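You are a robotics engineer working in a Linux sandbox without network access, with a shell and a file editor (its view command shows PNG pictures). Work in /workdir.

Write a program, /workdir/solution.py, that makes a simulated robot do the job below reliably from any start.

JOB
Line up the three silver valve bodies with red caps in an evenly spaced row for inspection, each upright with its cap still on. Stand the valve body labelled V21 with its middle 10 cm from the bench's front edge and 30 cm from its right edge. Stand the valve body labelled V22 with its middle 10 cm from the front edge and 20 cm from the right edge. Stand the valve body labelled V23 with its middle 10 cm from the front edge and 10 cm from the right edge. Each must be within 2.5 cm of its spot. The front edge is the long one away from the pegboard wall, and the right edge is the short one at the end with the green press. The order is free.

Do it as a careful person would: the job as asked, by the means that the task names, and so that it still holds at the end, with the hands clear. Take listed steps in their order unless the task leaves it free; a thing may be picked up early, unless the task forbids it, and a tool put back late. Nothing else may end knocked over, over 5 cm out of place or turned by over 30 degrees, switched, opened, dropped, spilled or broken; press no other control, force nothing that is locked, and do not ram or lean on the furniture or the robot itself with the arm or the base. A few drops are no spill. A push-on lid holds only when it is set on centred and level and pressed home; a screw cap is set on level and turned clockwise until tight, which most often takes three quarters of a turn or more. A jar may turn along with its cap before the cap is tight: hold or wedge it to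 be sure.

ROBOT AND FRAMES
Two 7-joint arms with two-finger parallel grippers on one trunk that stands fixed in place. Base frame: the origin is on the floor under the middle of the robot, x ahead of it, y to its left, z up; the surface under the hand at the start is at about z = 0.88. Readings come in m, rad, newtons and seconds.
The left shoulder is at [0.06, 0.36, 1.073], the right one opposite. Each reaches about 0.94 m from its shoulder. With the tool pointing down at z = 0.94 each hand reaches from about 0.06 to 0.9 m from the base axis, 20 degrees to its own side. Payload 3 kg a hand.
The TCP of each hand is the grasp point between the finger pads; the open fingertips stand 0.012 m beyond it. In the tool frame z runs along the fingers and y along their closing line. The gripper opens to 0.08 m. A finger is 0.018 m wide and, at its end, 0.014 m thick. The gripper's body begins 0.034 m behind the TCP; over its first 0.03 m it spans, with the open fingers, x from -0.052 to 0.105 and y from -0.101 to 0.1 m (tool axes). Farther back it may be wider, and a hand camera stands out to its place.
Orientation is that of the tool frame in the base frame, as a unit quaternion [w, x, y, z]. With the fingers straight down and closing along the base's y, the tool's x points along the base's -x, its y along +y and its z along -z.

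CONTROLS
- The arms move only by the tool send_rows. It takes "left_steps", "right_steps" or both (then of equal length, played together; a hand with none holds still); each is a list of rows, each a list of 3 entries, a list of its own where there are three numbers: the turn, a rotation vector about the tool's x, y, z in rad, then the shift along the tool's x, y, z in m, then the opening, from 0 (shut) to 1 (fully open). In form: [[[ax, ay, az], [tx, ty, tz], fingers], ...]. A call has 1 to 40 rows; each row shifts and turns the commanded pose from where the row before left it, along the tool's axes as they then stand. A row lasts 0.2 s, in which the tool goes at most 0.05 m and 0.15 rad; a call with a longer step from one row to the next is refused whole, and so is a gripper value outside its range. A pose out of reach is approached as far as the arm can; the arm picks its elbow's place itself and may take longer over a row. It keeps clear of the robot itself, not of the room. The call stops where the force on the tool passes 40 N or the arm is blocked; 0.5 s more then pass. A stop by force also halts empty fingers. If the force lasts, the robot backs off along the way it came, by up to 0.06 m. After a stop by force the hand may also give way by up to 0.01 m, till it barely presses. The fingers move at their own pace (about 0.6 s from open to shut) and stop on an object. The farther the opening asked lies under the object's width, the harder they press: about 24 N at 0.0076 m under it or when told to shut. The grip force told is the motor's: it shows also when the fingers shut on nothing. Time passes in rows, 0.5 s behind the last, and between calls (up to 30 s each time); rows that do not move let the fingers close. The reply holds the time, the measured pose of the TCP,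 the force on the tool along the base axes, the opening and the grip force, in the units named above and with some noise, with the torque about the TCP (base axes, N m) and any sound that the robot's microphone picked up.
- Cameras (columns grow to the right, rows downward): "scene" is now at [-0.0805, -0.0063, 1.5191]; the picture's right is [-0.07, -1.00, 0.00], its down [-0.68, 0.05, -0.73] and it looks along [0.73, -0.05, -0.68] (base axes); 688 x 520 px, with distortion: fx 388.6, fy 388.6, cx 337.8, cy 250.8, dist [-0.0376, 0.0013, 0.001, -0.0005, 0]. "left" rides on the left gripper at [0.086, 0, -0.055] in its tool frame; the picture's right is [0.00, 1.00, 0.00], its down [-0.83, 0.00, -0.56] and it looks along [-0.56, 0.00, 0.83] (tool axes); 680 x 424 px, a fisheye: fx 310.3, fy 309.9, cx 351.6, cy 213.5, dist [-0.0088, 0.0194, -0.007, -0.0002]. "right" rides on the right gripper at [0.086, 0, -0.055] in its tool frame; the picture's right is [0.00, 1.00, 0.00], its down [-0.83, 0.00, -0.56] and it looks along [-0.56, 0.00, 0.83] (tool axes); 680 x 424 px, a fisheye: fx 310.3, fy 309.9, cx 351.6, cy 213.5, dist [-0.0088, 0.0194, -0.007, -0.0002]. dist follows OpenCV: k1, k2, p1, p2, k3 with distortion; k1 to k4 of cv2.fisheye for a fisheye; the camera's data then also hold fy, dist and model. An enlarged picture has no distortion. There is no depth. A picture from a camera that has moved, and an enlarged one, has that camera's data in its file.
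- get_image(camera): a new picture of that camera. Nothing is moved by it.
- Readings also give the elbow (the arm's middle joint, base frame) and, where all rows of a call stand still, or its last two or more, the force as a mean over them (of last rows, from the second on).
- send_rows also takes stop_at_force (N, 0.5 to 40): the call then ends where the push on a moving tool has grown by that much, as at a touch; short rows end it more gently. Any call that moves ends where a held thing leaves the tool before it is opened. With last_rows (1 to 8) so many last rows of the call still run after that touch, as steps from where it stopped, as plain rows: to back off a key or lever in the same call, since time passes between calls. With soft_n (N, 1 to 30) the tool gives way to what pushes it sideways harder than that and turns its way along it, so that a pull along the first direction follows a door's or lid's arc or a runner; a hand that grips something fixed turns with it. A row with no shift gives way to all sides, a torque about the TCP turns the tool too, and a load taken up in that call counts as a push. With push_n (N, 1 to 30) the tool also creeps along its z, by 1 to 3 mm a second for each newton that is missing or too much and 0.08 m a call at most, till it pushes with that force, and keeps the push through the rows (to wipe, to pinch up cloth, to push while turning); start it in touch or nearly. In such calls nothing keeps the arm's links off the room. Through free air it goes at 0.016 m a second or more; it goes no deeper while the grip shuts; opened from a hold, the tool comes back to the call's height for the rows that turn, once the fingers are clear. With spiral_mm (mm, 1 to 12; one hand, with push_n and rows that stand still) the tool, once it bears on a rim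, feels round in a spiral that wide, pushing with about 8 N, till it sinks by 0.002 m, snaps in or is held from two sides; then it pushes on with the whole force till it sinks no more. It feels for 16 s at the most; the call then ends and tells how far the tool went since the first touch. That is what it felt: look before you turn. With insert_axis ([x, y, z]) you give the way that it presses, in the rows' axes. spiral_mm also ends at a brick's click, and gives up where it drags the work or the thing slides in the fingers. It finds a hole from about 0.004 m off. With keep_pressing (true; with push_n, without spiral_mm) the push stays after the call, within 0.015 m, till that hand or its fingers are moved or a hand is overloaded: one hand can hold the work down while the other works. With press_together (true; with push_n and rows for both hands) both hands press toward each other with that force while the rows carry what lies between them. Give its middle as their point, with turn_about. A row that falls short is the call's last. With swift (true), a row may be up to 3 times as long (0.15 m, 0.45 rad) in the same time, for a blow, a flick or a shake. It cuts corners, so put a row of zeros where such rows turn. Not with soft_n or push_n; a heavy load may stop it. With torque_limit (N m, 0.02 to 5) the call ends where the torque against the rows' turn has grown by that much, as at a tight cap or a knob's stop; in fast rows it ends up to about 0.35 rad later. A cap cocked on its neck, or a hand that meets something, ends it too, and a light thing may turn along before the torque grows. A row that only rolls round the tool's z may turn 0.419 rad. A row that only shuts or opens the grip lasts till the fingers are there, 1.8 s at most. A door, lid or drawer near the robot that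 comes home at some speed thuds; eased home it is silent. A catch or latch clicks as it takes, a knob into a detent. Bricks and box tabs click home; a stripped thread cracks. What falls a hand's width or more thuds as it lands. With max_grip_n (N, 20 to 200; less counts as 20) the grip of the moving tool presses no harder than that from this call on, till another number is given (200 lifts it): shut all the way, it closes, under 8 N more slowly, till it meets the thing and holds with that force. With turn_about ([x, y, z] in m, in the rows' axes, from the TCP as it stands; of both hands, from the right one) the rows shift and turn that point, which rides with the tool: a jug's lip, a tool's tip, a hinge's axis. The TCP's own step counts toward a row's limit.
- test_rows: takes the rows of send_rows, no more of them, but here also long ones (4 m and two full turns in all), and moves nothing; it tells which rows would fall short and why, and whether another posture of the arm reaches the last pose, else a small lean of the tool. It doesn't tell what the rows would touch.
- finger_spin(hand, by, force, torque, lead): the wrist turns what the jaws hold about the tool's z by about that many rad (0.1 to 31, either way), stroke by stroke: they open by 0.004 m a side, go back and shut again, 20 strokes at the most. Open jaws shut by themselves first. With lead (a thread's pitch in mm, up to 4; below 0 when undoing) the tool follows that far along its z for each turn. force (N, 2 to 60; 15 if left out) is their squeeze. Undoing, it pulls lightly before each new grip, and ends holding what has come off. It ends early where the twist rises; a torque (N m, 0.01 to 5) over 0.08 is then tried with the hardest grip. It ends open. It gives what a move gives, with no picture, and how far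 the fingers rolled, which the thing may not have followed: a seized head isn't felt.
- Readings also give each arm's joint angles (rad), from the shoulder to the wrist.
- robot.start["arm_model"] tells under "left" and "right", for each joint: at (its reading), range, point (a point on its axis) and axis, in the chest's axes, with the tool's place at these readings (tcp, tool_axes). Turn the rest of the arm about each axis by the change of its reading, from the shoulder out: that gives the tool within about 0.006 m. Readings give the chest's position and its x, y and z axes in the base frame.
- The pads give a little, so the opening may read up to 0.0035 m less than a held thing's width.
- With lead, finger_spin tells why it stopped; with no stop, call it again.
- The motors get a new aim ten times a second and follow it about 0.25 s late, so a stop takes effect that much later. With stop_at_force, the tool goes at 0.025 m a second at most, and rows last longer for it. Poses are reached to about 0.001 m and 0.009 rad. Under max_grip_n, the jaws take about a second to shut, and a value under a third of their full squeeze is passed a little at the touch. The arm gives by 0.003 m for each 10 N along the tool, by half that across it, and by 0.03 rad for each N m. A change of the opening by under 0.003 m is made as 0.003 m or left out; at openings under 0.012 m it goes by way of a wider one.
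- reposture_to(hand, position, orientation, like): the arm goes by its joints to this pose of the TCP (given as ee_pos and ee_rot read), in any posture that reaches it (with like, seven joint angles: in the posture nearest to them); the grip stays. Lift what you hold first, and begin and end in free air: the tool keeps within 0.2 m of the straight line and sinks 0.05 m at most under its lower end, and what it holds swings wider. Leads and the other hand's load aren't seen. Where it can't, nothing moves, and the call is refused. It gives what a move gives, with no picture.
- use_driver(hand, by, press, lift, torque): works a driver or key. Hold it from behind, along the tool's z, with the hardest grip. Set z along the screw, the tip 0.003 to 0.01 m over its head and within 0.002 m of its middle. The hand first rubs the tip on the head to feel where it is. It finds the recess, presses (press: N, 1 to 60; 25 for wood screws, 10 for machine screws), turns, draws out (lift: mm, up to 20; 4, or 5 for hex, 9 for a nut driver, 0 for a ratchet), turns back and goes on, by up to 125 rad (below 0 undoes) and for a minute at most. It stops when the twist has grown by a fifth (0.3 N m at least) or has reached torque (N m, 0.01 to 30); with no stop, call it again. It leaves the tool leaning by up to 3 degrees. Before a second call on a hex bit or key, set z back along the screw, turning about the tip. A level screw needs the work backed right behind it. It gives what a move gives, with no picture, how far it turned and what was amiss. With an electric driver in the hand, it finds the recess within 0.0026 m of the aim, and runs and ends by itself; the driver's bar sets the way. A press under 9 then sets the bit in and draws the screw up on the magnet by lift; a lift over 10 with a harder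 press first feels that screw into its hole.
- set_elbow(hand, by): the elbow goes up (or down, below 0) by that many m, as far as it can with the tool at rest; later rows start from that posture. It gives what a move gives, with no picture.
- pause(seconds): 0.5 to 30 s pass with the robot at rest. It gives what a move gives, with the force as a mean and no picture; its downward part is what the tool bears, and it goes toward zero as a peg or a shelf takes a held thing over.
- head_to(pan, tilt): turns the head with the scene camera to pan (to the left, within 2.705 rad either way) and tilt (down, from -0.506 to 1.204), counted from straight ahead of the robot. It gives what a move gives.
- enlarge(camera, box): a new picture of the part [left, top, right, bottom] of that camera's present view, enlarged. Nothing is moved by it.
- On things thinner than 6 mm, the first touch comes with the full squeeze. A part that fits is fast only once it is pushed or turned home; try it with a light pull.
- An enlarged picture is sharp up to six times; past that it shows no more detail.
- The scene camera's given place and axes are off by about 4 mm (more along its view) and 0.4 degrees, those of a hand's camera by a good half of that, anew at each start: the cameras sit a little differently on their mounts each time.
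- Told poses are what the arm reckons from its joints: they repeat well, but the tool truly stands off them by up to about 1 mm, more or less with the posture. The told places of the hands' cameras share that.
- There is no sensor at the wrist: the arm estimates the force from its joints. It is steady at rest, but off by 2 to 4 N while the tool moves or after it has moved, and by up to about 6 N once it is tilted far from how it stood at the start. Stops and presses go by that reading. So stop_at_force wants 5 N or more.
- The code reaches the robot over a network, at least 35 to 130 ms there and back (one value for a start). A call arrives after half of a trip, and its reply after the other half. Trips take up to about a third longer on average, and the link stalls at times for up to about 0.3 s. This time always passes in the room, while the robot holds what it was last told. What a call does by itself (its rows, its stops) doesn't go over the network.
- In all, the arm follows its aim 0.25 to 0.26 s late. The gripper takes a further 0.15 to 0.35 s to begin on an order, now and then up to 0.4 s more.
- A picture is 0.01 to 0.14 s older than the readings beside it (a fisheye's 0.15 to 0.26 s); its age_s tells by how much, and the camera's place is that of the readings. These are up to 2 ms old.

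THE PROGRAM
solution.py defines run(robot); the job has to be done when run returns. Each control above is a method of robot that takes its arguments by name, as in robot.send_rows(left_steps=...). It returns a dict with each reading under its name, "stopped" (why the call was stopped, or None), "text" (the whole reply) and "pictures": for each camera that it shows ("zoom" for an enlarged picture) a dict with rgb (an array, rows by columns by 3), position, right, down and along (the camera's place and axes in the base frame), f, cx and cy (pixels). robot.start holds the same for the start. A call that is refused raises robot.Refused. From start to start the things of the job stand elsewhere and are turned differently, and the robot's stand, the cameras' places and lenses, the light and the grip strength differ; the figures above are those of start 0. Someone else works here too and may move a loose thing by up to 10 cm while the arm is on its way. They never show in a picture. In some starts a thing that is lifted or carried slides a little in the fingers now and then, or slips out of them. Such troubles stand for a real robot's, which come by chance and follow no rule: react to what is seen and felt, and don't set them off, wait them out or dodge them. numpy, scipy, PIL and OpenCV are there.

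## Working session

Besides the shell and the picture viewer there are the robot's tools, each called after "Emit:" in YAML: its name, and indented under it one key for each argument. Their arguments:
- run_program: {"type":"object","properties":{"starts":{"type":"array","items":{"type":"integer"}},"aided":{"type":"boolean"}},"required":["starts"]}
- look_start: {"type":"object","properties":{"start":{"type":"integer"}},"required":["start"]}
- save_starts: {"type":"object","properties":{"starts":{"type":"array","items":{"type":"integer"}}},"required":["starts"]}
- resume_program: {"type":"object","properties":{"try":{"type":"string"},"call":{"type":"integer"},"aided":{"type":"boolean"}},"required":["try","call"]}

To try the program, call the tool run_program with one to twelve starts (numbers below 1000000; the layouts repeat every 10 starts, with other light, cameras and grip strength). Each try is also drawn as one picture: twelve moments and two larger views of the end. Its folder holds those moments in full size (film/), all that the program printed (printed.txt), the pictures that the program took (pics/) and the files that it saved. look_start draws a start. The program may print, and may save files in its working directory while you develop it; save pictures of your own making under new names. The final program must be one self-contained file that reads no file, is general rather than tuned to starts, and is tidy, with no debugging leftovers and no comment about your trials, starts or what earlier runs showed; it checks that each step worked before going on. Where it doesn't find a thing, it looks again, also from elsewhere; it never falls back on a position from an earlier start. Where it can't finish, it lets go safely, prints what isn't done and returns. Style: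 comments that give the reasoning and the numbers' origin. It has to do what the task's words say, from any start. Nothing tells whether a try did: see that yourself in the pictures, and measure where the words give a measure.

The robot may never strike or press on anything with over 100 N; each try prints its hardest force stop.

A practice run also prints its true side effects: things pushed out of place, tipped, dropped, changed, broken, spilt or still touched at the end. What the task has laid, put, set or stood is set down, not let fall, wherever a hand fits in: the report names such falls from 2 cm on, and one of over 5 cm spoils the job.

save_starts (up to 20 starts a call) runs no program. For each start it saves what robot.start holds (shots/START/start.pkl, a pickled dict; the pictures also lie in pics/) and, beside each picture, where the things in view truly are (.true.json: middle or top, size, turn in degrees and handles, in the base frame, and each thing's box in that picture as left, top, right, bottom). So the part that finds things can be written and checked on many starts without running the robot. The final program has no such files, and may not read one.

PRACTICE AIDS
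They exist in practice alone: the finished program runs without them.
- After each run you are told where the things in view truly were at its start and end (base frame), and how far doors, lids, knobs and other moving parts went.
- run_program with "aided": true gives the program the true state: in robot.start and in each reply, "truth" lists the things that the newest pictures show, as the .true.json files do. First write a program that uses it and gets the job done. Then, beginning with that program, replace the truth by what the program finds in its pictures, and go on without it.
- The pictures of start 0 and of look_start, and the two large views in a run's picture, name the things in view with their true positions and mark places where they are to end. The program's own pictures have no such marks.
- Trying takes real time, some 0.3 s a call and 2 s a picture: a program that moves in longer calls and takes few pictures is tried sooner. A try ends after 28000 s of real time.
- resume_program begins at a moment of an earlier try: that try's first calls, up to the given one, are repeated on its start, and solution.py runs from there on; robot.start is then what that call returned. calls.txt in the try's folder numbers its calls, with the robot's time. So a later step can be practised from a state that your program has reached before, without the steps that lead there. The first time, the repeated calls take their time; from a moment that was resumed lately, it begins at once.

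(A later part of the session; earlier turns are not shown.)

View /workdir/dev/m0.png

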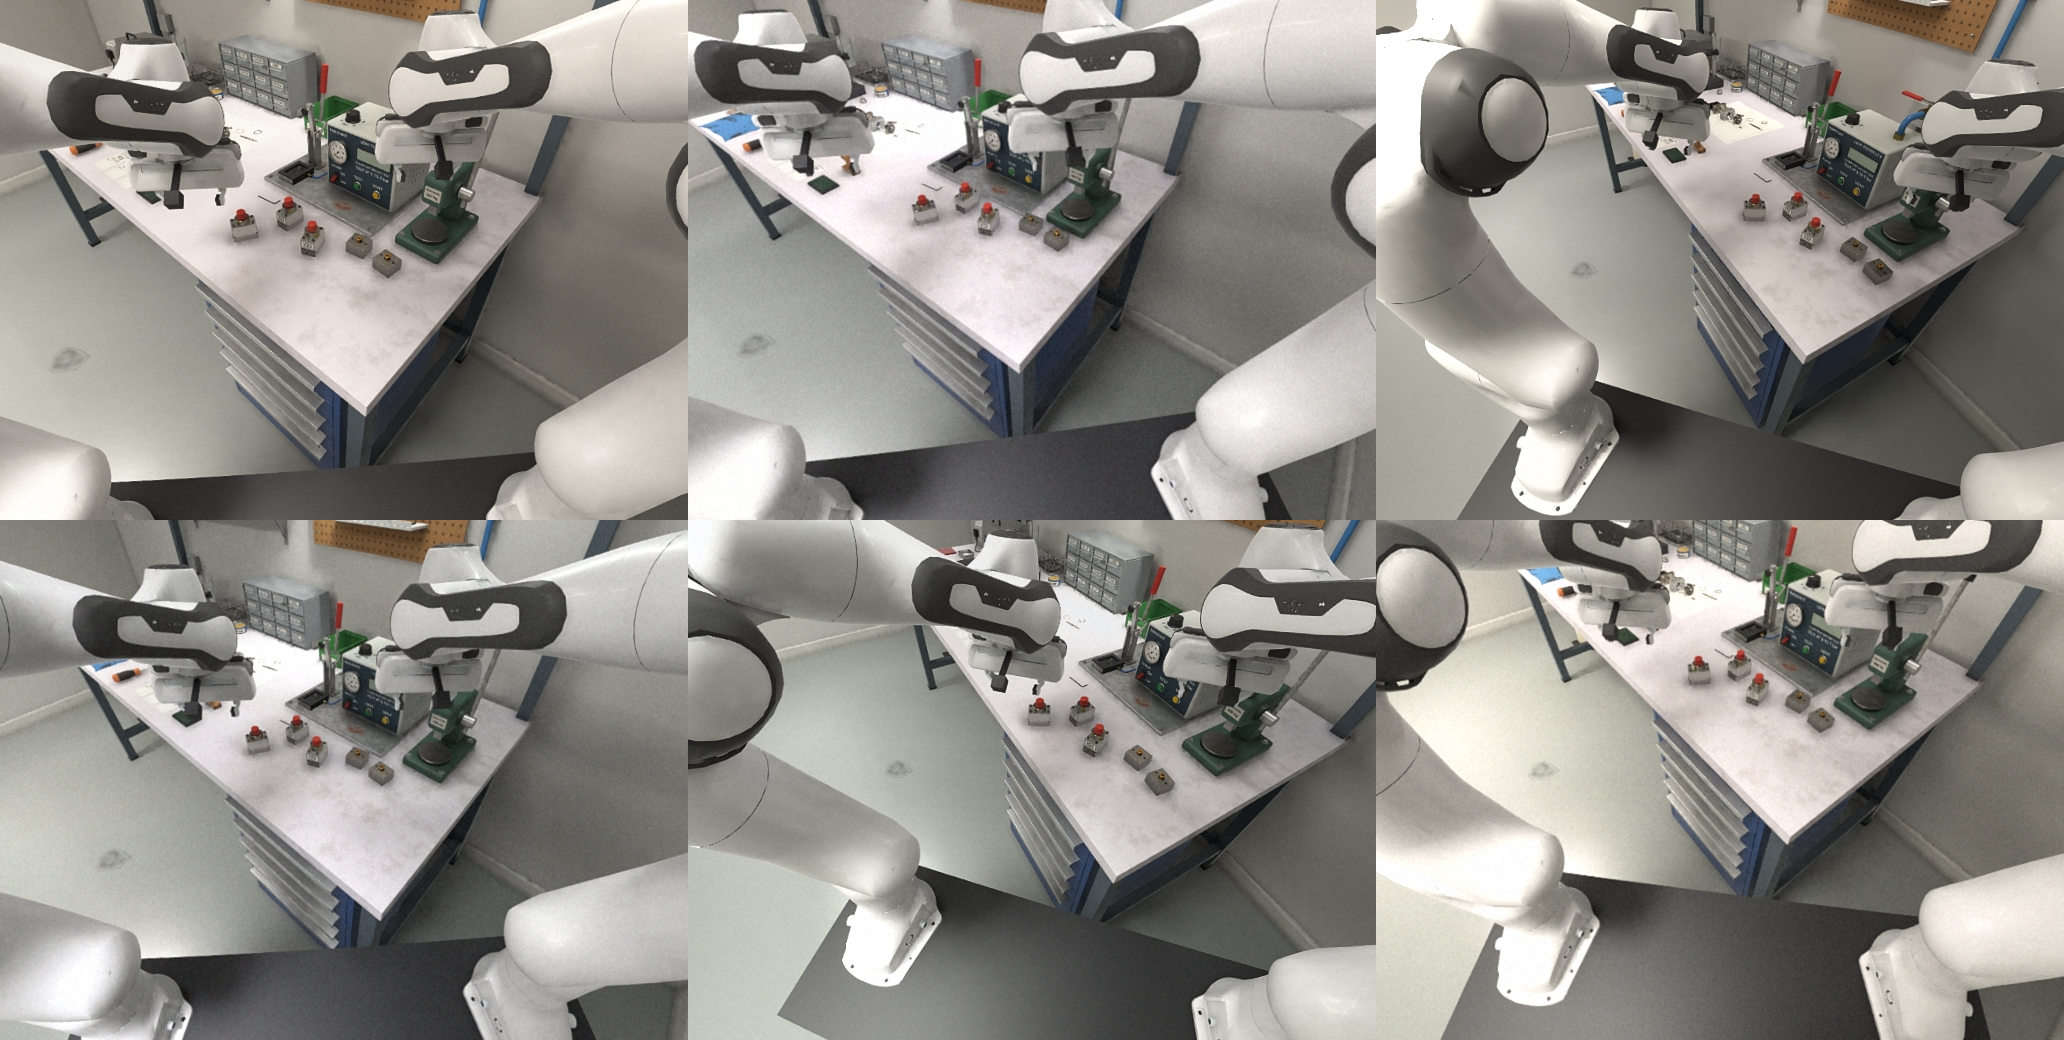

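View /workdir/dev/m6.png

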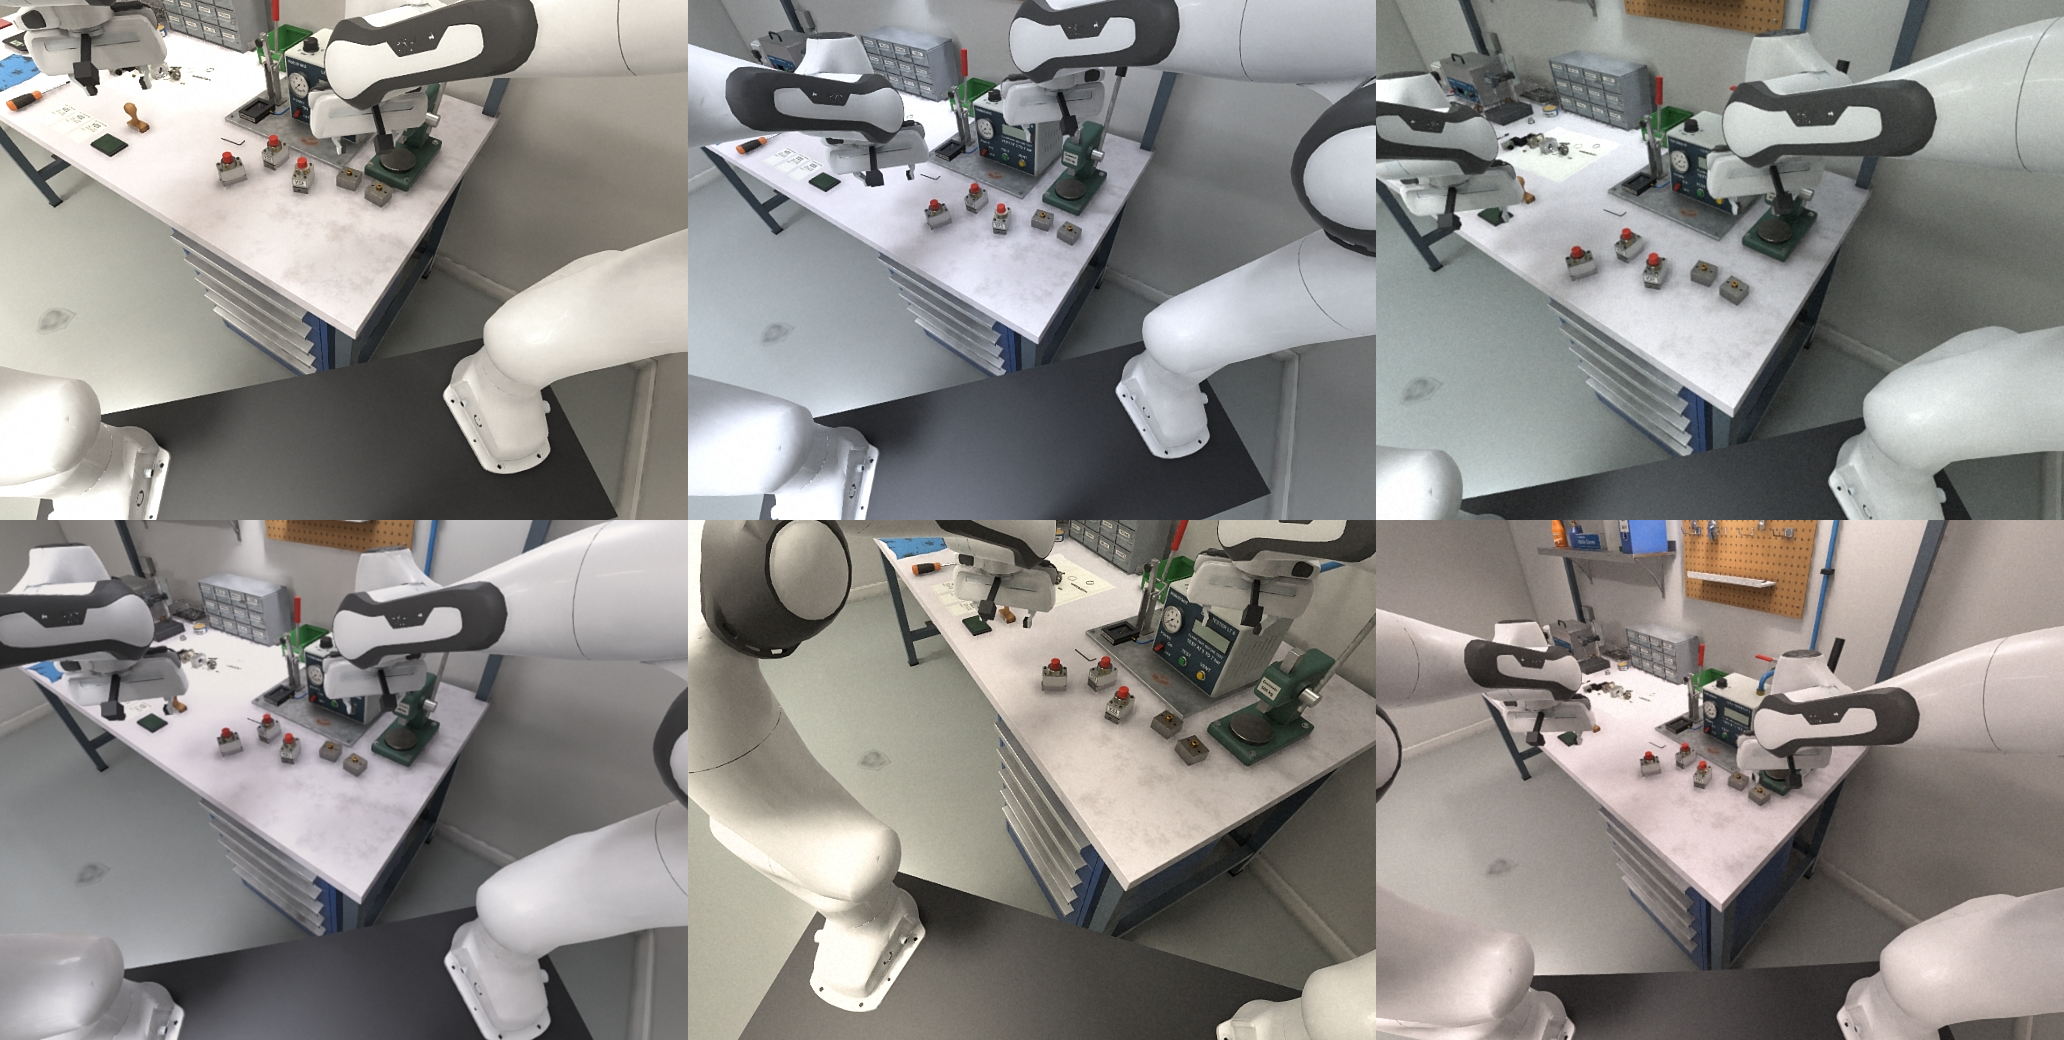

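```bash
cd /workdir; cat > solution.py <<'E'
import numpy as np, pickle
def proj(p,P):
    d=np.asarray(P)-p['position']; z=d@p['along']
    return p['cx']+p['f']*(d@p['right'])/z, p['cy']+p['f']*(d@p['down'])/z
def run(robot):
    s=robot.start
    print(s.keys())
    T=[t for t in s['truth'] if t['name']=='dispensing valve body']
    print(s['truth'])
    for t in T:
        u,v=proj(s['pictures']['scene'],t['centre'])
        r=robot.enlarge(camera='scene',box=[int(u-40),int(v-30),int(u+40),int(v+30)])
        print(r['text']); print({k:(v if k!='rgb' else v.shape) for k,v in r['pictures']['zoom'].items()})
    r=robot.enlarge(camera='left',box=[100,150,360,320])
    print(r['text']); print({k:(v if k!='rgb' else v.shape) for k,v in r['pictures']['zoom'].items()})
    r=robot.enlarge(camera='left',box=[100,160,220,260])
    r=robot.enlarge(camera='left',box=[250,210,370,310])
    r=robot.send_rows(left_steps=[[[0,0,0],[0,0,-0.01],1]])
    print(r['text'], r.keys(), r['pictures'].keys())
    r=robot.test_rows(left_steps=[[[0,0,0],[0,-0.6,0],1]])
    print(r)
    r=robot.get_image(camera='left')
    print(r['text'], r.keys(), r['pictures'].keys())
    r=robot.head_to(pan=0,tilt=0.8)
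    print(r['text'], r.keys(), r['pictures'].keys())
E
```

```text
(no output)
```

Emit:
run_program:
  starts: [0]
  aided: true

```text
start 0: the program ran to its end; ended at 3 s after 10 calls; force stops 0; side effects: none; picture: runs/002_start0/film.png
truly, at the start (base frame, m): dispensing valve body middle [0.618, 0.011, 0.916], turned -115.0 degrees; workbench top top [1.188, 0.438, 0.88], turned -135.0 degrees; dispensing valve body middle [0.675, 0.181, 0.916], turned -165.0 degrees; dispensing valve body middle [0.717, 0.068, 0.916], turned -135.0 degrees; press ram middle [0.619, -0.272, 1.043], slid to 0.0 (shut 0.0, open 0.026); press lever middle [0.621, -0.352, 1.164], turned to -0.0 degrees (shut 0.0, open 105.0); dust cap middle [0.675, 0.18, 0.948], turned -165.0 degrees; bronze bush middle [0.537, -0.156, 0.912], slid to 0.0 (shut 0.0, open 0.01); stem guide block middle [0.537, -0.156, 0.895], turned -141.0 degrees; bronze bush middle [0.601, -0.099, 0.912], slid to 0.0 (shut 0.0, open 0.01); stem guide block middle [0.601, -0.099, 0.895], turned -127.0 degrees; vent button middle [0.754, -0.159, 0.932], slid to -0.0 (shut 0.0, open 0.003); dust cap middle [0.619, 0.011, 0.948], turned -115.0 degrees; dust cap middle [0.718, 0.067, 0.948], turned -135.0 degrees; test button middle [0.799, -0.113, 0.932], slid to -0.0 (shut 0.0, open 0.003); pressure regulator knob middle [0.881, -0.106, 1.094], turned to 0.0 degrees (shut 0.0, open 270.0)
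truly, at the end (base frame, m): dispensing valve body middle [0.618, 0.011, 0.916], turned -115.0 degrees; workbench top top [1.188, 0.438, 0.88], turned -135.0 degrees; dispensing valve body middle [0.675, 0.181, 0.916], turned -165.0 degrees; dispensing valve body middle [0.717, 0.068, 0.916], turned -135.0 degrees; press ram middle [0.619, -0.272, 1.043], slid to 0.0 (shut 0.0, open 0.026); press lever middle [0.621, -0.352, 1.164], turned to -0.0 degrees (shut 0.0, open 105.0); dust cap middle [0.675, 0.18, 0.948], turned -165.0 degrees; bronze bush middle [0.537, -0.156, 0.912], slid to 0.0 (shut 0.0, open 0.01); stem guide block middle [0.537, -0.156, 0.895], turned -141.0 degrees; bronze bush middle [0.601, -0.099, 0.912], slid to 0.0 (shut 0.0, open 0.01); stem guide block middle [0.601, -0.099, 0.895], turned -127.0 degrees; vent button middle [0.754, -0.159, 0.932], slid to -0.0 (shut 0.0, open 0.003); dust cap middle [0.619, 0.011, 0.948], turned -115.0 degrees; dust cap middle [0.718, 0.067, 0.948], turned -135.0 degrees; test button middle [0.799, -0.113, 0.932], slid to -0.0 (shut 0.0, open 0.003); pressure regulator knob middle [0.881, -0.106, 1.094], turned to 0.0 degrees (shut 0.0, open 270.0)
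truly, parts that move: press ram slides from 0 (shut) to 26 (open) mm: 0 at the start, 0 to 0 on the way, 0 at the end; press lever turns from 0 (shut) to 105 (open) degrees: -0 at the start, -0 to -0 on the way, -0 at the end; bronze bush slides from 0 (shut) to 10 (open) mm: 0 at the start, 0 to 0 on the way, 0 at the end; vent button slides from 0 (shut) to 3 (open) mm: -0 at the start, -0 to -0 on the way, -0 at the end; test button slides from 0 (shut) to 3 (open) mm: -0 at the start, -0 to -0 on the way, -0 at the end; pressure regulator knob turns from 0 (shut) to 270 (open) degrees: 0 at the start, 0 to 0 on the way, 0 at the end
 {'name': 'stem guide block', 'centre': [0.537, -0.156, 0.895], 'size': [0.05, 0.044, 0.03], 'yaw': -141.0, 'tilt': 0, 'foot_top_z': [0.88, 0.91]}, {'name': 'bronze bush', 'centre': [0.601, -0.099, 0.912], 'moves': 'slides', 'axis': [0.0, 0.0, -1.0], 'now': 0.0, 'shut_open': [0.0, 0.01]}, {'name': 'stem guide block', 'centre': [0.601, -0.099, 0.895], 'size': [0.05, 0.044, 0.03], 'yaw': -127.0, 'tilt': 0, 'foot_top_z': [0.88, 0.91]}, {'name': 'vent button', 'centre': [0.754, -0.159, 0.932], 'moves': 'slides', 'axis': [0.71, -0.71, 0.0], 'now': -0.0, 'shut_open': [0.0, 0.003]}, {'name': 'dust cap', 'centre': [0.619, 0.011, 0.948], 'size': [0.023, 0.023, 0.016], 'yaw': -115.0, 'tilt': 0, 'foot_top_z': [0.94, 0.956]}, {'name': 'dust cap', 'centre': [0.718, 0.067, 0.948], 'size': [0.023, 0.023, 0.016], 'yaw': -135.0, 'tilt': 0, 'foot_top_z': [0.94, 0.956]}, {'name': 'test button', 'centre': [0.799, -0.113, 0.932], 'moves': 'slides', 'axis': [0.71, -0.71, 0.0], 'now': -0.0, 'shut_open': [0.0, 0.003]}, {'name': 'pressure regulator knob', 'centre': [0.881, -0.106, 1.094], 'handles': [[0.881, -0.106, 1.096]], 'moves': 'turns', 'axis': [0.0, 0.0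, -1.0], 'pivot': [0.881, -0.106, 1.082], 'now': 0.0, 'shut_open': [0.0, 270.0]}], 'pictures': {}}
taken dict_keys(['stopped', 'text', 'taken', 'truth', 'pictures']) dict_keys(['left'])
time: 2.6
left_ee_pos: [0.5468, 0.2315, 1.0942]
left_ee_rot: [0.001, 0.001, 1.0, 0.0]
left_wrist_force: [0.0, 1.2, 0.1]
left_wrist_torque: [-0.14, 0.11, -0.17]
left_opening: 0.08
left_finger_force: 0.0
left_joint angles: [0.14, -0.152, 0.113, 2.182, 0.017, 1.108, 0.243]
left_elbow: [0.0919, 0.346, 1.398]
right_ee_pos: [0.5652, -0.2178, 1.1099]
right_ee_rot: [0.0, 0.0, 1.0, 0.0]
right_wrist_force: [-0.1, -0.1, -0.2]
right_wrist_torque: [0.01, -0.01, -0.01]
right_opening: 0.08
right_finger_force: 0.1
right_joint angles: [0.176, -0.096, 0.094, 2.079, 0.01, 1.159, 0.267]
right_elbow: [0.1088, -0.3429, 1.3952]
chest position: [-0.0, -0.0, 1.0731]
chest axes: [[1.0, 0.0, 0.0], [0.0, 1.0, 0.0], [0.0, 0.0, 1.0]]
head pan, tilt: [0.0, 0.799] dict_keys(['stopped', 'text', 'time', 'left_ee_pos', 'left_ee_rot', 'left_wrist_force', 'left_wrist_torque', 'left_opening', 'left_finger_force', 'left_joint angles', 'left_elbow', 'right_ee_pos', 'right_ee_rot', 'right_wrist_force', 'right_wrist_torque', 'right_opening', 'right_finger_force', 'right_joint angles', 'right_elbow', 'chest position', 'chest axes', 'head pan, tilt', 'truth', 'pictures']) dict_keys([])
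```

```bash
cd /workdir; ls -R runs/002_start0; cat runs/002_start0/calls.txt; cut -c1-700 runs/002_start0/printed.txt | head -70
```

```text
runs/002_start0:
calls.txt
film
film.png
pics
printed.txt
solution.py

runs/002_start0/film:
00_0s.png
01_0s.png
02_0s.png
03_0s.png
04_0s.png
05_0s.png
06_3s.png
07_3s.png
08_3s.png
09_3s.png
10_3s.png
11_3s.png

runs/002_start0/pics:
000_left.json
000_left.png
000_right.json
000_right.png
000_scene.json
000_scene.png
001_zoom.json
001_zoom.png
002_zoom.json
002_zoom.png
003_zoom.json
003_zoom.png
004_zoom.json
004_zoom.png
005_zoom.json
005_zoom.png
006_zoom.json
006_zoom.png
009_left.json
009_left.png
1 0.1 s enlarge
2 0.2 s enlarge
3 0.2 s enlarge
4 0.3 s enlarge
5 0.4 s enlarge
6 0.5 s enlarge
7 1.3 s send_rows
8 1.4 s test_rows
9 1.4 s get_image
10 2.6 s head_to
dict_keys(['stopped', 'text', 'time', 'left_ee_pos', 'left_ee_rot', 'left_wrist_force', 'left_wrist_torque', 'left_opening', 'left_finger_force', 'left_joint angles', 'left_elbow', 'right_ee_pos', 'right_ee_rot', 'right_wrist_force', 'right_wrist_torque', 'right_opening', 'right_finger_force', 'right_joint angles', 'right_elbow', 'chest position', 'chest axes', 'head pan, tilt', 'truth', 'pictures', 'arm_model'])
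[{'name': 'dispensing valve body', 'centre': [0.618, 0.011, 0.916], 'size': [0.038, 0.061, 0.071], 'yaw': -115.0, 'tilt': 0, 'foot_top_z': [0.88, 0.951]}, {'name': 'workbench top', 'top': [1.188, 0.438, 0.88], 'size': [2.0, 0.6], 'yaw': -135.0}, {'name': 'dispensing valve body', 'centre': [0.675, 0.181, 0.916], 'size': [0.038, 0.061, 0.071], 'yaw': -165.0, 'tilt': 0, 'foot_top_z': [0.88, 0.951]}, {'name': 'dispensing valve body', 'centre': [0.717, 0.068, 0.916], 'size': [0.038, 0.061, 0.071], 'yaw': -135.0, 'tilt': 0, 'foot_top_z': [0.88, 0.951]}, {'name': 'press ram', 'centre': [0.619, -0.272, 1.043], 'moves': 'slides', 'axis': [0.0, 0.0, -1.0], 'now': 0.0, 'shut_open': [0.0, 0.026]}, {'nam
8.58 times; it has an f, cx and cy of its own
{'position': array([-0.0805, -0.0063,  1.5191]), 'right': array([-0.0748, -0.9972,  0.    ]), 'down': array([-0.6796,  0.051 , -0.7318]), 'along': array([ 0.7297, -0.0547, -0.6815]), 'f': 3334.8, 'cx': 600.2, 'cy': 376.6, 'age_s': 0.032, 'rgb': (516, 688, 3)}
8.53 times; it has an f, cx and cy of its own
{'position': array([-0.0805, -0.0063,  1.5191]), 'right': array([-0.0748, -0.9972,  0.    ]), 'down': array([-0.6796,  0.051 , -0.7318]), 'along': array([ 0.7297, -0.0547, -0.6815]), 'f': 3313.0, 'cx': 1197.9, 'cy': 479.5, 'age_s': 0.023, 'rgb': (516, 688, 3)}
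8.56 times; it has an f, cx and cy of its own
{'position': array([-0.0805, -0.0063,  1.5191]), 'right': array([-0.0748, -0.9972,  0.    ]), 'down': array([-0.6796,  0.051 , -0.7318]), 'along': array([ 0.7297, -0.0547, -0.6815]), 'f': 3327.5, 'cx': 797.3, 'cy': 591.3, 'age_s': 0.036, 'rgb': (516, 688, 3)}
1.92 times; it has an f, cx and cy of its own
{'position': array([0.4607, 0.2316, 1.1394]), 'right': array([0.0037, 1.    , 0.0011]), 'down': array([ 0.8253, -0.0037,  0.5648]), 'along': array([ 0.5648, -0.0012, -0.8253]), 'f': 596.4, 'cx': 663.1, 'cy': 280.0, 'age_s': 0.216, 'rgb': (680, 680, 3)}
time: 1.3
left_ee_pos: [0.5469, 0.2317, 1.094]
left_ee_rot: [0.001, 0.001, 1.0, 0.0]
left_wrist_force: [-0.1, 1.2, -0.1]
left_wrist_torque: [-0.16, 0.11, -0.16]
left_opening: 0.08
left_finger_force: 0.2
left_joint angles: [0.14, -0.152, 0.113, 2.182, 0.017, 1.108, 0.243]
left_elbow: [0.0919, 0.346, 1.398]
right_ee_pos: [0.5653, -0.2178, 1.1098]
right_ee_rot: [-0.001, 0.0, 1.0, 0.0]
right_wrist_force: [0.1, 0.0, 0.0]
right_wrist_torque: [0.01, 0.0, -0.01]
right_opening: 0.08
right_finger_force: 0.1
right_joint angles: [0.176, -0.096, 0.094, 2.079, 0.01, 1.159, 0.267]
right_elbow: [0.1088, -0.3429, 1.3952]
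left joints allow a turn about the tool's z of: [3.84, -1.745]
chest position: [0.0001, -0.0, 1.0731]
chest axes: [[1.0, 0.0, -0.0001], [0.0, 1.0, 0.0], [0.0001, 0.0, 1.0]]
head pan, tilt: [-0.075, 0.75] dict_keys(['stopped', 'text', 'time', 'left_ee_pos', 'left_ee_rot', 'left_wrist_force', 'left_wrist_torque', 'left_opening', 'left_finger_force', 'left_joint angles', 'left_elbow', 'right_ee_pos', 'right_ee_rot', 'right_wrist_force', 'right_wrist_torque', 'right_opening', 'right_finger_force', 'right_joint angles', 'right_elbow', "left joints allow a turn about the tool's z of", 'chest position', 'chest axes', 'head pan, tilt', 'truth', 'pictures']) dict_keys([])
{'stopped': None, 'text': 'left hand would fall short: row 1 (row 1: the arm would meet the other arm; short by 0.27 m and 0.0 rad; no clear posture reaches the last pose from here)', 'left hand would fall short': 'row 1 (row 1: the arm would meet the other arm; short by 0.27 m and 0.0 rad; no clear posture reaches the last pose from here)', 'truth': [{'name': 'dispensing valve body', 'centre': [0.618, 0.011, 0.916], 'size': [0.038, 0.061, 0.071], 'yaw': -115.0, 'tilt': 0, 'foot_top_z': [0.88, 0.951]}, {'name': 'workbench top', 'top': [1.188, 0.438, 0.88], 'size': [2.0, 0.6], 'yaw': -135.0}, {'name': 'dispensing valve body', 'centre': [0.675, 0.181, 0.916], 'size': [0.038, 0.061, 0.071], 'ya
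taken dict_keys(['stopped', 'text', 'taken', 'truth', 'pictures']) dict_keys(['left'])
time: 2.6
left_ee_pos: [0.5468, 0.2315, 1.0942]
left_ee_rot: [0.001, 0.001, 1.0, 0.0]
left_wrist_force: [0.0, 1.2, 0.1]
left_wrist_torque: [-0.14, 0.11, -0.17]
left_opening: 0.08
left_finger_force: 0.0
left_joint angles: [0.14, -0.152, 0.113, 2.182, 0.017, 1.108, 0.243]
left_elbow: [0.0919, 0.346, 1.398]
right_ee_pos: [0.5652, -0.2178, 1.1099]
right_ee_rot: [0.0, 0.0, 1.0, 0.0]
right_wrist_force: [-0.1, -0.1, -0.2]
right_wrist_torque: [0.01, -0.01, -0.01]
right_opening: 0.08
right_finger_force: 0.1
right_joint angles: [0.176, -0.096, 0.094, 2.079, 0.01, 1.159, 0.267]
right_elbow: [0.1088, -0.3429, 1.3952]
chest position: [-0.0, -0.0, 1.0731]
chest axes: [[1.0, 0.0, 0.0], [0.0, 1.0, 0.0], [0.0, 0.0, 1.0]]
head pan, tilt: [0.0, 0.799] dict_keys(['stopped', 'text', 'time', 'left_ee_pos', 'left_ee_rot', 'left_wrist_force', 'left_wrist_torque', 'left_opening', 'left_finger_force', 'left_joint angles', 'left_elbow', 'right_ee_pos', 'right_ee_rot', 'right_wrist_force', 'right_wrist_torque', 'right_opening', 'right_finger_force', 'right_joint angles', 'right_elbow', 'chest position', 'chest axes', 'head pan, tilt', 'truth', 'pictures']) dict_keys([])
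```

```bash
cd /workdir; cat > dev/mont.py <<'E'
import sys,cv2,numpy as np
def mont(ims,cols,w=None):
    H=max(i.shape[0] for i in ims); W=max(i.shape[1] for i in ims)
    rows=(len(ims)+cols-1)//cols
    o=np.zeros((rows*H,cols*W,3),np.uint8)
    for k,i in enumerate(ims):
        if i.ndim==2: i=np.dstack([i]*3)
        o[k//cols*H:k//cols*H+i.shape[0],k%cols*W:k%cols*W+i.shape[1]]=i
    if w and o.shape[1]>w: o=cv2.resize(o,None,fx=w/o.shape[1],fy=w/o.shape[1],interpolation=cv2.INTER_AREA)
    return o
if __name__=='__main__':
    cv2.imwrite(sys.argv[1],mont([cv2.imread(f) for f in sys.argv[3:]],int(sys.argv[2]),2000))
E
python3 dev/mont.py dev/a.png 3 runs/002_start0/pics/00[1-6]_zoom.png
```

```text
(no output)
```

View /workdir/dev/a.png

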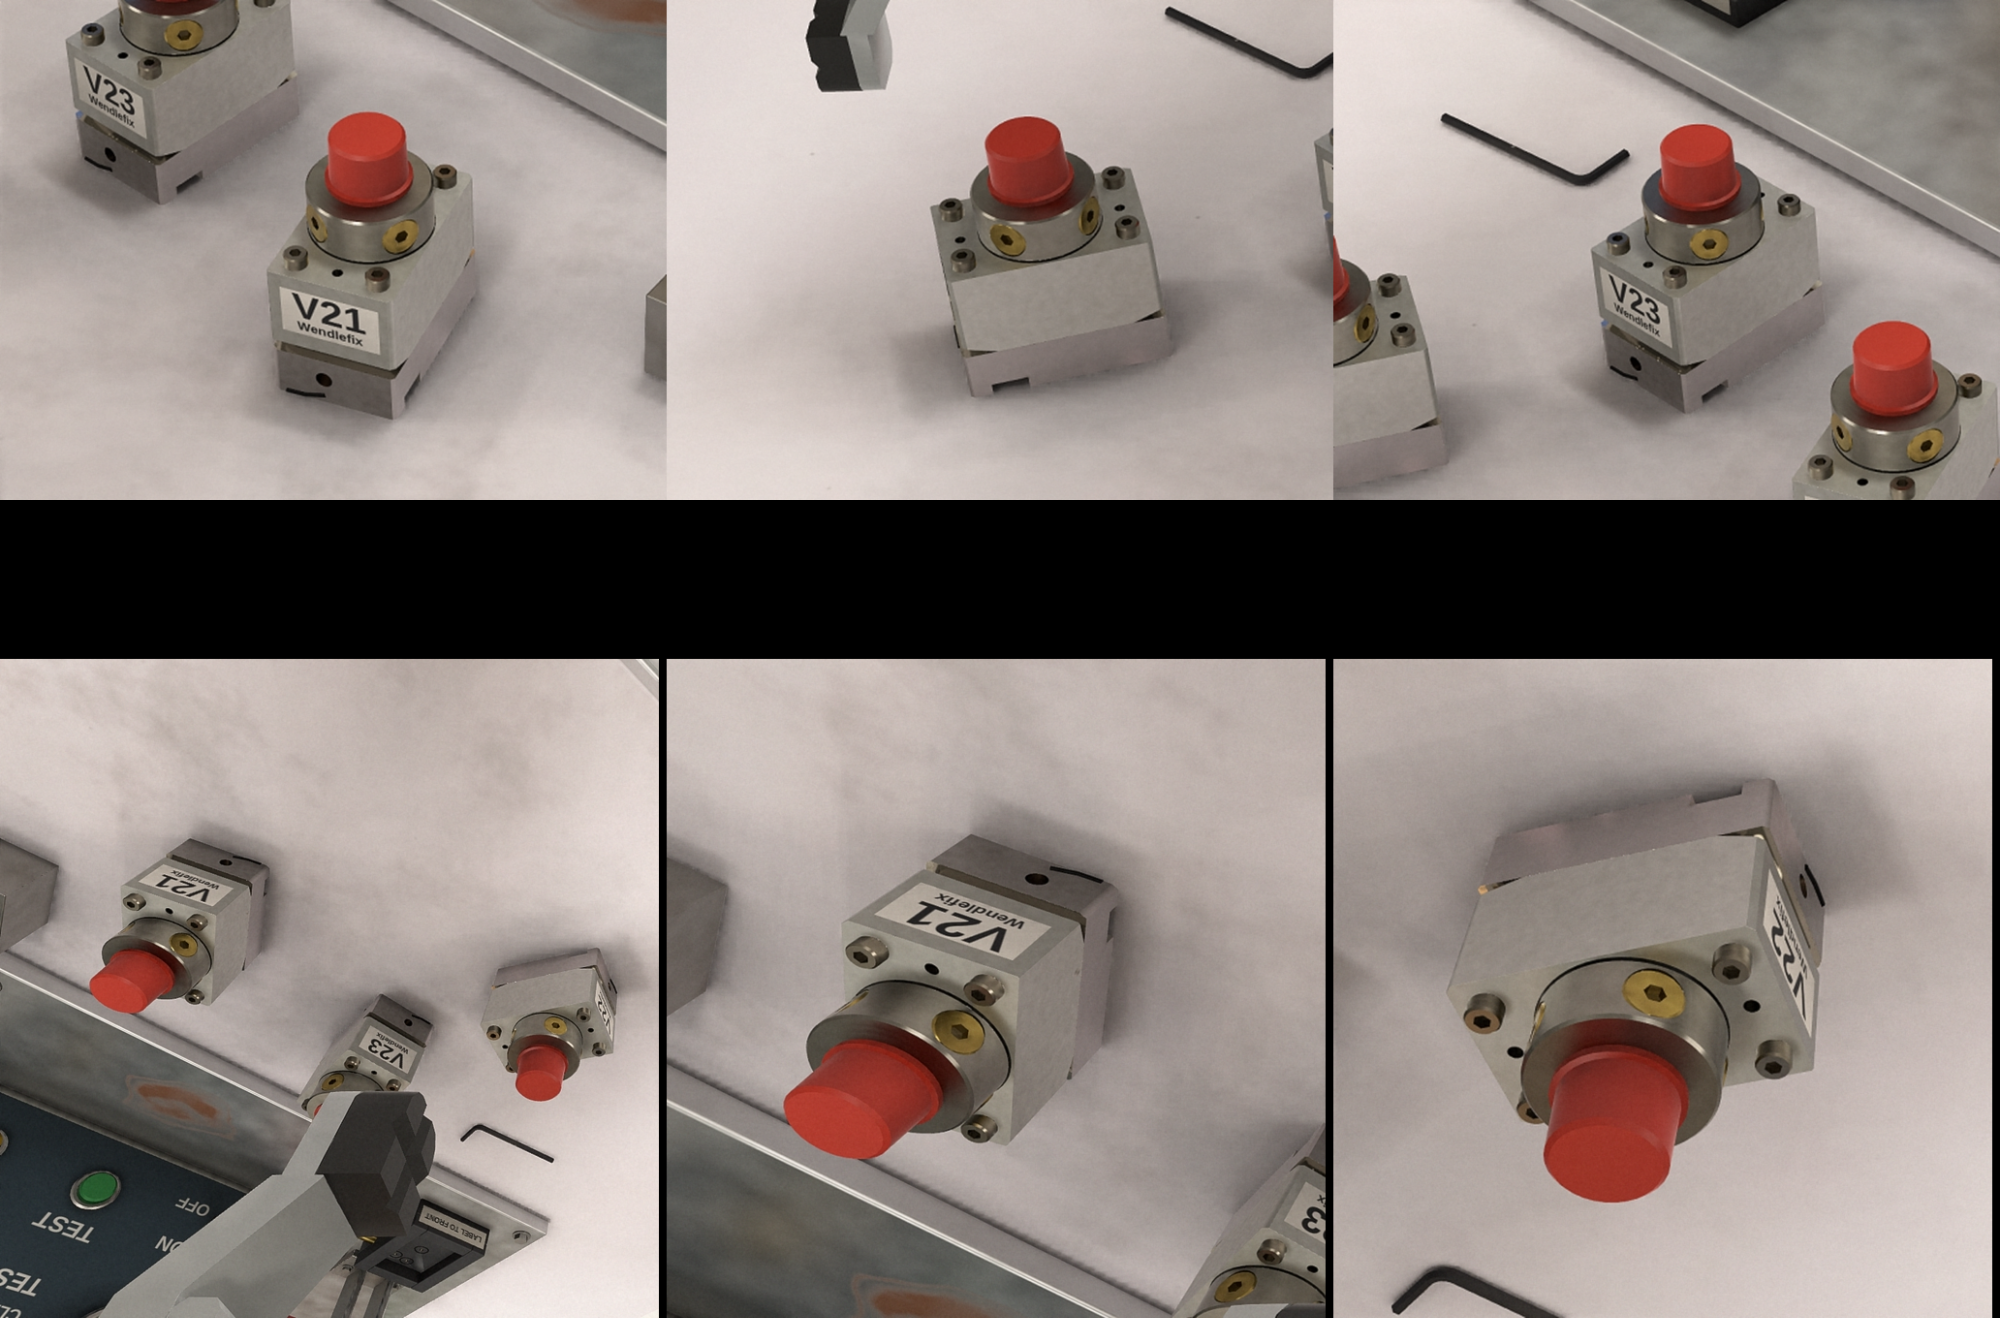

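```bash
cd /workdir; cat > dev/exp1.py <<'E'
import numpy as np, pickle, cv2
from scipy.spatial.transform import Rotation as Rot
def proj(p,P):
    d=np.atleast_2d(P)-p['position']; c=np.stack([d@p['right'],d@p['down'],d@p['along']],1)
    x,y=c[:,0]/c[:,2],c[:,1]/c[:,2]; m=p.get('model'); k=p.get('dist')
    if m=='fisheye':
        r=np.hypot(c[:,0],c[:,1]); t=np.arctan2(r,c[:,2]); s=t*(1+k[0]*t**2+k[1]*t**4+k[2]*t**6+k[3]*t**8)/r; x,y=c[:,0]*s,c[:,1]*s
    elif m:
        r2=x*x+y*y; s=1+k[0]*r2+k[1]*r2**2; x,y=x*s,y*s
    return np.stack([p['cx']+p['f']*x,p['cy']+p.get('fy',p['f'])*y],1)
def down(az):
    x=np.array([np.cos(az),np.sin(az),0]); z=np.array([0,0,-1.]); return Rot.from_matrix(np.stack([x,np.cross(z,x),z],1))
class A:
    def __init__(s,robot): s.r=robot; s.s=robot.start; s.op={'left':1,'right':1}; s.truth=robot.start.get('truth')
    def pose(s,h): q=s.s[h+'_ee_rot']; return np.array(s.s[h+'_ee_pos']),Rot.from_quat([*q[1:],q[0]])
    def go(s,h,p,R=None,step=0.03,**kw):
        p0,R0=s.pose(h); R=R0 if R is None else R; p=np.array(p,float)
        rv=(R0.inv()*R).as_rotvec(); n=int(max(np.linalg.norm(p-p0)/step,np.linalg.norm(rv)/0.12))+1
        rows=[[list(map(float,rv/n)),list(map(float,(R0*Rot.from_rotvec(rv*i/n)).inv().apply((p-p0)/n))),s.op[h]] for i in range(n)]
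        for i in range(0,n,40):
            s.s=s.r.send_rows(**{h+'_steps':rows[i:i+40]},**kw)
            if s.s['stopped']: break
        p1,R1=s.pose(h)
        print('go',h,p.round(3),'err',((p1-p)*1000).round(1),round((R1.inv()*R).magnitude(),3),s.s['stopped'],'F',s.s[h+'_wrist_force'],'op',s.s[h+'_opening'],s.s[h+'_finger_force'],'t',s.s['time'],s.s[h+'_joint angles'], [(k,s.s[k]) for k in s.s if k not in s.r.start and 'allow' not in k])
    def grip(s,w):
        s.op['left']=w/0.08; s.s=s.r.send_rows(left_steps=[[[0,0,0],[0,0,0],w/0.08]]); print('grip',s.s['left_opening'],s.s['left_finger_force'],s.s['left_wrist_force'],s.s['stopped'])
    def pic(s,c):
        r=s.r.get_image(camera=c); s.truth=r['truth']; return r['pictures'][c]
    def zoom(s,c,p,P,rad):
        q=proj(p,np.array(P)+rad*np.vstack([np.eye(3),-np.eye(3)])); m=(q.max(0)+q.min(0))/2; h=(q.max(0)-q.min(0)).max()/2
        H,W=p['rgb'].shape[:2]
        return s.r.enlarge(camera=c,box=[int(max(0,m[0]-h)),int(max(0,m[1]-h)),int(min(W,m[0]+h)),int(min(H,m[1]+h))])['pictures']['zoom']
def run(robot):
    a=A(robot); log=[]
    def keep(tag,p): log.append((tag,p,a.truth))
    def valves(): return [t for t in a.truth if t['name']=='dispensing valve body']
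    p,_=a.pose('right'); a.go('right',[p[0],p[1],1.28]); a.go('right',[0.33,-0.33,1.28]); a.go('right',[0.22,-0.55,1.25],down(np.radians(150)))
    p,_=a.pose('left'); a.go('left',[p[0],p[1],1.2]); a.go('left',[0.35,0.55,1.25])
    robot.head_to(pan=0.05,tilt=0.75)
    sc=a.pic('scene'); keep('scene',sc)
    b=[t for t in a.truth if t['name']=='workbench top'][0]
    an=np.radians(b['yaw']); u=np.array([np.cos(an),np.sin(an)]); v=np.array([-u[1],u[0]]); c=np.array(b['top'][:2])+u-v*0.3
    V=valves()
    for t in V: keep('scenezoom',a.zoom('scene',sc,t['centre'],0.07))
    q=c-u*0.15+v*0.15
    a.go('left',[q[0]+0.08,q[1],1.2],down(np.radians(0+135))); keep('corner',a.pic('left'))
    V.sort(key=lambda t:abs(t['yaw']+115))
    names={-115:0.3,-165:0.2,-135:0.1}
    goal=[names[round(t['yaw'])] for t in V]
    for t,g in zip(V,goal):
        for z in (1.06,0.985):
            for k in range(3):
                az=np.radians(t['yaw']-90); a.go('left',[*t['centre'][:2],z],down(az))
                pc=a.pic('left'); keep('hover',pc)
                t2=min(valves(),key=lambda w:np.linalg.norm(np.subtract(w['centre'],t['centre'])))
                moved=np.linalg.norm(np.subtract(t2['centre'],t['centre']))>0.003; t=t2
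                keep('hoverzoom',a.zoom('left',pc,t['centre'],0.06))
                if not moved: break
                print('MOVED',t)
        a.go('left',[*t['centre'][:2],0.926],step=0.01,stop_at_force=8)
        keep('down',a.pic('left')); keep('downscene',a.pic('scene'))
        a.grip(0.029)
        a.go('left',[*t['centre'][:2],1.016],step=0.015); keep('held',a.pic('left'))
        q=c-u*g+v*0.1
        a.go('left',[*q,1.016],down(np.radians(135)),step=0.02); keep('held',a.pic('left'))
        a.go('left',[*q,0.945],step=0.015)
        a.go('left',[*q,0.922],step=0.004,stop_at_force=6)
        a.grip(0.08)
        a.go('left',[*q,1.06]); keep('after',a.pic('left')); print(valves())
    a.go('left',[0.35,0.55,1.25],down(np.pi)); keep('sceneend',a.pic('scene'))
    pickle.dump(log,open('log.pkl','wb'))
E
cp dev/exp1.py solution.py
```

```text
(no output)
```

Emit:
run_program:
  starts: [0]
  aided: true

```text
start 0: the program ran to its end; ended at 83 s after 71 calls; force stops 0; side effects: none; picture: runs/003_start0/film.png
truly, at the start (base frame, m): dispensing valve body middle [0.618, 0.011, 0.916], turned -115.0 degrees; workbench top top [1.188, 0.438, 0.88], turned -135.0 degrees; dispensing valve body middle [0.675, 0.181, 0.916], turned -165.0 degrees; dispensing valve body middle [0.717, 0.068, 0.916], turned -135.0 degrees; press ram middle [0.619, -0.272, 1.043], slid to 0.0 (shut 0.0, open 0.026); press lever middle [0.621, -0.352, 1.164], turned to -0.0 degrees (shut 0.0, open 105.0); dust cap middle [0.675, 0.18, 0.948], turned -165.0 degrees; bronze bush middle [0.537, -0.156, 0.912], slid to 0.0 (shut 0.0, open 0.01); stem guide block middle [0.537, -0.156, 0.895], turned -141.0 degrees; bronze bush middle [0.601,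 -0.099, 0.912], slid to 0.0 (shut 0.0, open 0.01); stem guide block middle [0.601, -0.099, 0.895], turned -127.0 degrees; vent button middle [0.754, -0.159, 0.932], slid to -0.0 (shut 0.0, open 0.003); dust cap middle [0.619, 0.011, 0.948], turned -115.0 degrees; dust cap middle [0.718, 0.067, 0.948], turned -135.0 degrees; test button middle [0.799, -0.113, 0.932], slid to -0.0 (shut 0.0, open 0.003); pressure regulator knob middle [0.881, -0.106, 1.094], turned to 0.0 degrees (shut 0.0, open 270.0)
truly, at the end (base frame, m): dispensing valve body middle [0.552, 0.085, 0.916], turned -135.0 degrees; workbench top top [1.188, 0.438, 0.88], turned -135.0 degrees; dispensing valve body middle [0.481, 0.014, 0.916], turned -135.0 degrees; dispensing valve body middle [0.412, -0.058, 0.916], turned -135.0 degrees
truly, parts that move: press ram slides from 0 (shut) to 26 (open) mm: 0 at the start, 0 to 0 on the way, 0 at the end; press lever turns from 0 (shut) to 105 (open) degrees: -0 at the start, -0 to -0 on the way, -0 at the end; bronze bush slides from 0 (shut) to 10 (open) mm: 0 at the start, 0 to 0 on the way, 0 at the end; vent button slides from 0 (shut) to 3 (open) mm: -0 at the start, -0 to -0 on the way, -0 at the end; test button slides from 0 (shut) to 3 (open) mm: -0 at the start, -0 to -0 on the way, -0 at the end; pressure regulator knob turns from 0 (shut) to 270 (open) degrees: 0 at the start, 0 to 0 on the way, 0 at the end; tester power switch turns from -25 (shut) to 25 (open) degrees: -25 at the start, -25 to -25 on the way, -25 at the end; top tool cabinet drawer slides from 0 (shut) to 475 (open) mm: 0 at the start, 0 to 0 on the way, 0 at the end
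1, 0.916], 'size': [0.038, 0.061, 0.071], 'yaw': -165.0, 'tilt': 0, 'foot_top_z': [0.88, 0.951]}, {'name': 'dispensing valve body', 'centre': [0.412, -0.058, 0.916], 'size': [0.038, 0.061, 0.071], 'yaw': -135.0, 'tilt': 0, 'foot_top_z': [0.88, 0.951]}]
go left [0.675 0.181 1.06 ] err [-0.1 -0.9  0.3] 0.006 None F [0.3, -0.6, 0.3] op 0.0798 0.0 t 59.8 [0.134, 0.295, 0.168, 1.709, -0.045, 1.145, -0.993] []
go left [0.675 0.181 0.985] err [ 0.3  0.1 -0.2] 0.008 None F [1.4, 0.2, 1.5] op 0.0798 0.0 t 61.1 [0.138, 0.367, 0.162, 1.803, -0.075, 0.979, -0.984] []
go left [0.675 0.181 0.926] err [0.1 0.4 0.1] 0.0 None F [0.3, -0.1, 1.0] op 0.0798 0.0 t 64.2 [0.141, 0.445, 0.155, 1.847, -0.094, 0.859, -0.972] []
grip 0.0379 20.5 [-0.5, 0.7, 1.6] None
go left [0.675 0.181 1.016] err [ 0.1  0.1 -0.2] 0.003 None F [0.5, 0.7, -3.2] op 0.0379 20.3 t 67.9 [0.133, 0.332, 0.169, 1.772, -0.068, 1.045, -0.988] []
go left [0.481 0.014 1.016] err [-0.7 -0.3 -0.9] 0.009 None F [0.1, 0.3, -3.1] op 0.0379 20.5 t 71.2 [0.384, 0.052, 0.311, 2.159, -0.026, 0.927, -0.077] []
go left [0.481 0.014 0.945] err [ 0.7 -0.3 -0.1] 0.003 None F [-0.2, -0.3, -2.5] op 0.0379 20.2 t 72.9 [0.389, 0.168, 0.302, 2.218, -0.079, 0.761, -0.042] []
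go left [0.481 0.014 0.922] err [ 0.6 -0.1  3.8] 0.002 stopped in row 6 (left hand): the force on the tool changed by as much as was asked; the commanded pose now lies on the row's line, as far along as the tool got F [0.1, 0.3, -2.6] op 0.0379 20.5 t 75.0 [0.393, 0.202, 0.297, 2.229, -0.096, 0.717, -0.031] [('stopped in row 6 (left hand)', "the force on the tool changed by as much as was asked; the commanded pose now lies on the row's line, as far along as the tool got")]
grip 0.08 0.1 [-0.5, 0.7, 0.8] None
go left [0.481 0.014 1.06 ] err [-0.6  0.2 -0.7] 0.002 None F [0.3, 0.4, 0.6] op 0.08 0.1 t 78.5 [0.375, 0.0, 0.314, 2.101, -0.003, 1.035, -0.094] []
[{'name': 'dispensing valve body', 'centre': [0.552, 0.085, 0.916], 'size': [0.038, 0.061, 0.071], 'yaw': -135.0, 'tilt': 0, 'foot_top_z': [0.88, 0.951]}, {'name': 'dispensing valve body', 'centre': [0.481, 0.014, 0.916], 'size': [0.038, 0.061, 0.071], 'yaw': -135.0, 'tilt': 0, 'foot_top_z': [0.88, 0.951]}, {'name': 'dispensing valve body', 'centre': [0.412, -0.058, 0.916], 'size': [0.038, 0.061, 0.071], 'yaw': -135.0, 'tilt': 0, 'foot_top_z': [0.88, 0.951]}]
go left [0.35 0.55 1.25] err [-2.3 -1.3  1.5] 0.004 None F [1.3, -0.2, 0.1] op 0.08 0.0 t 83.2 [-0.113, -0.7, -0.309, 2.213, -0.197, 1.606, -0.358] []
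```

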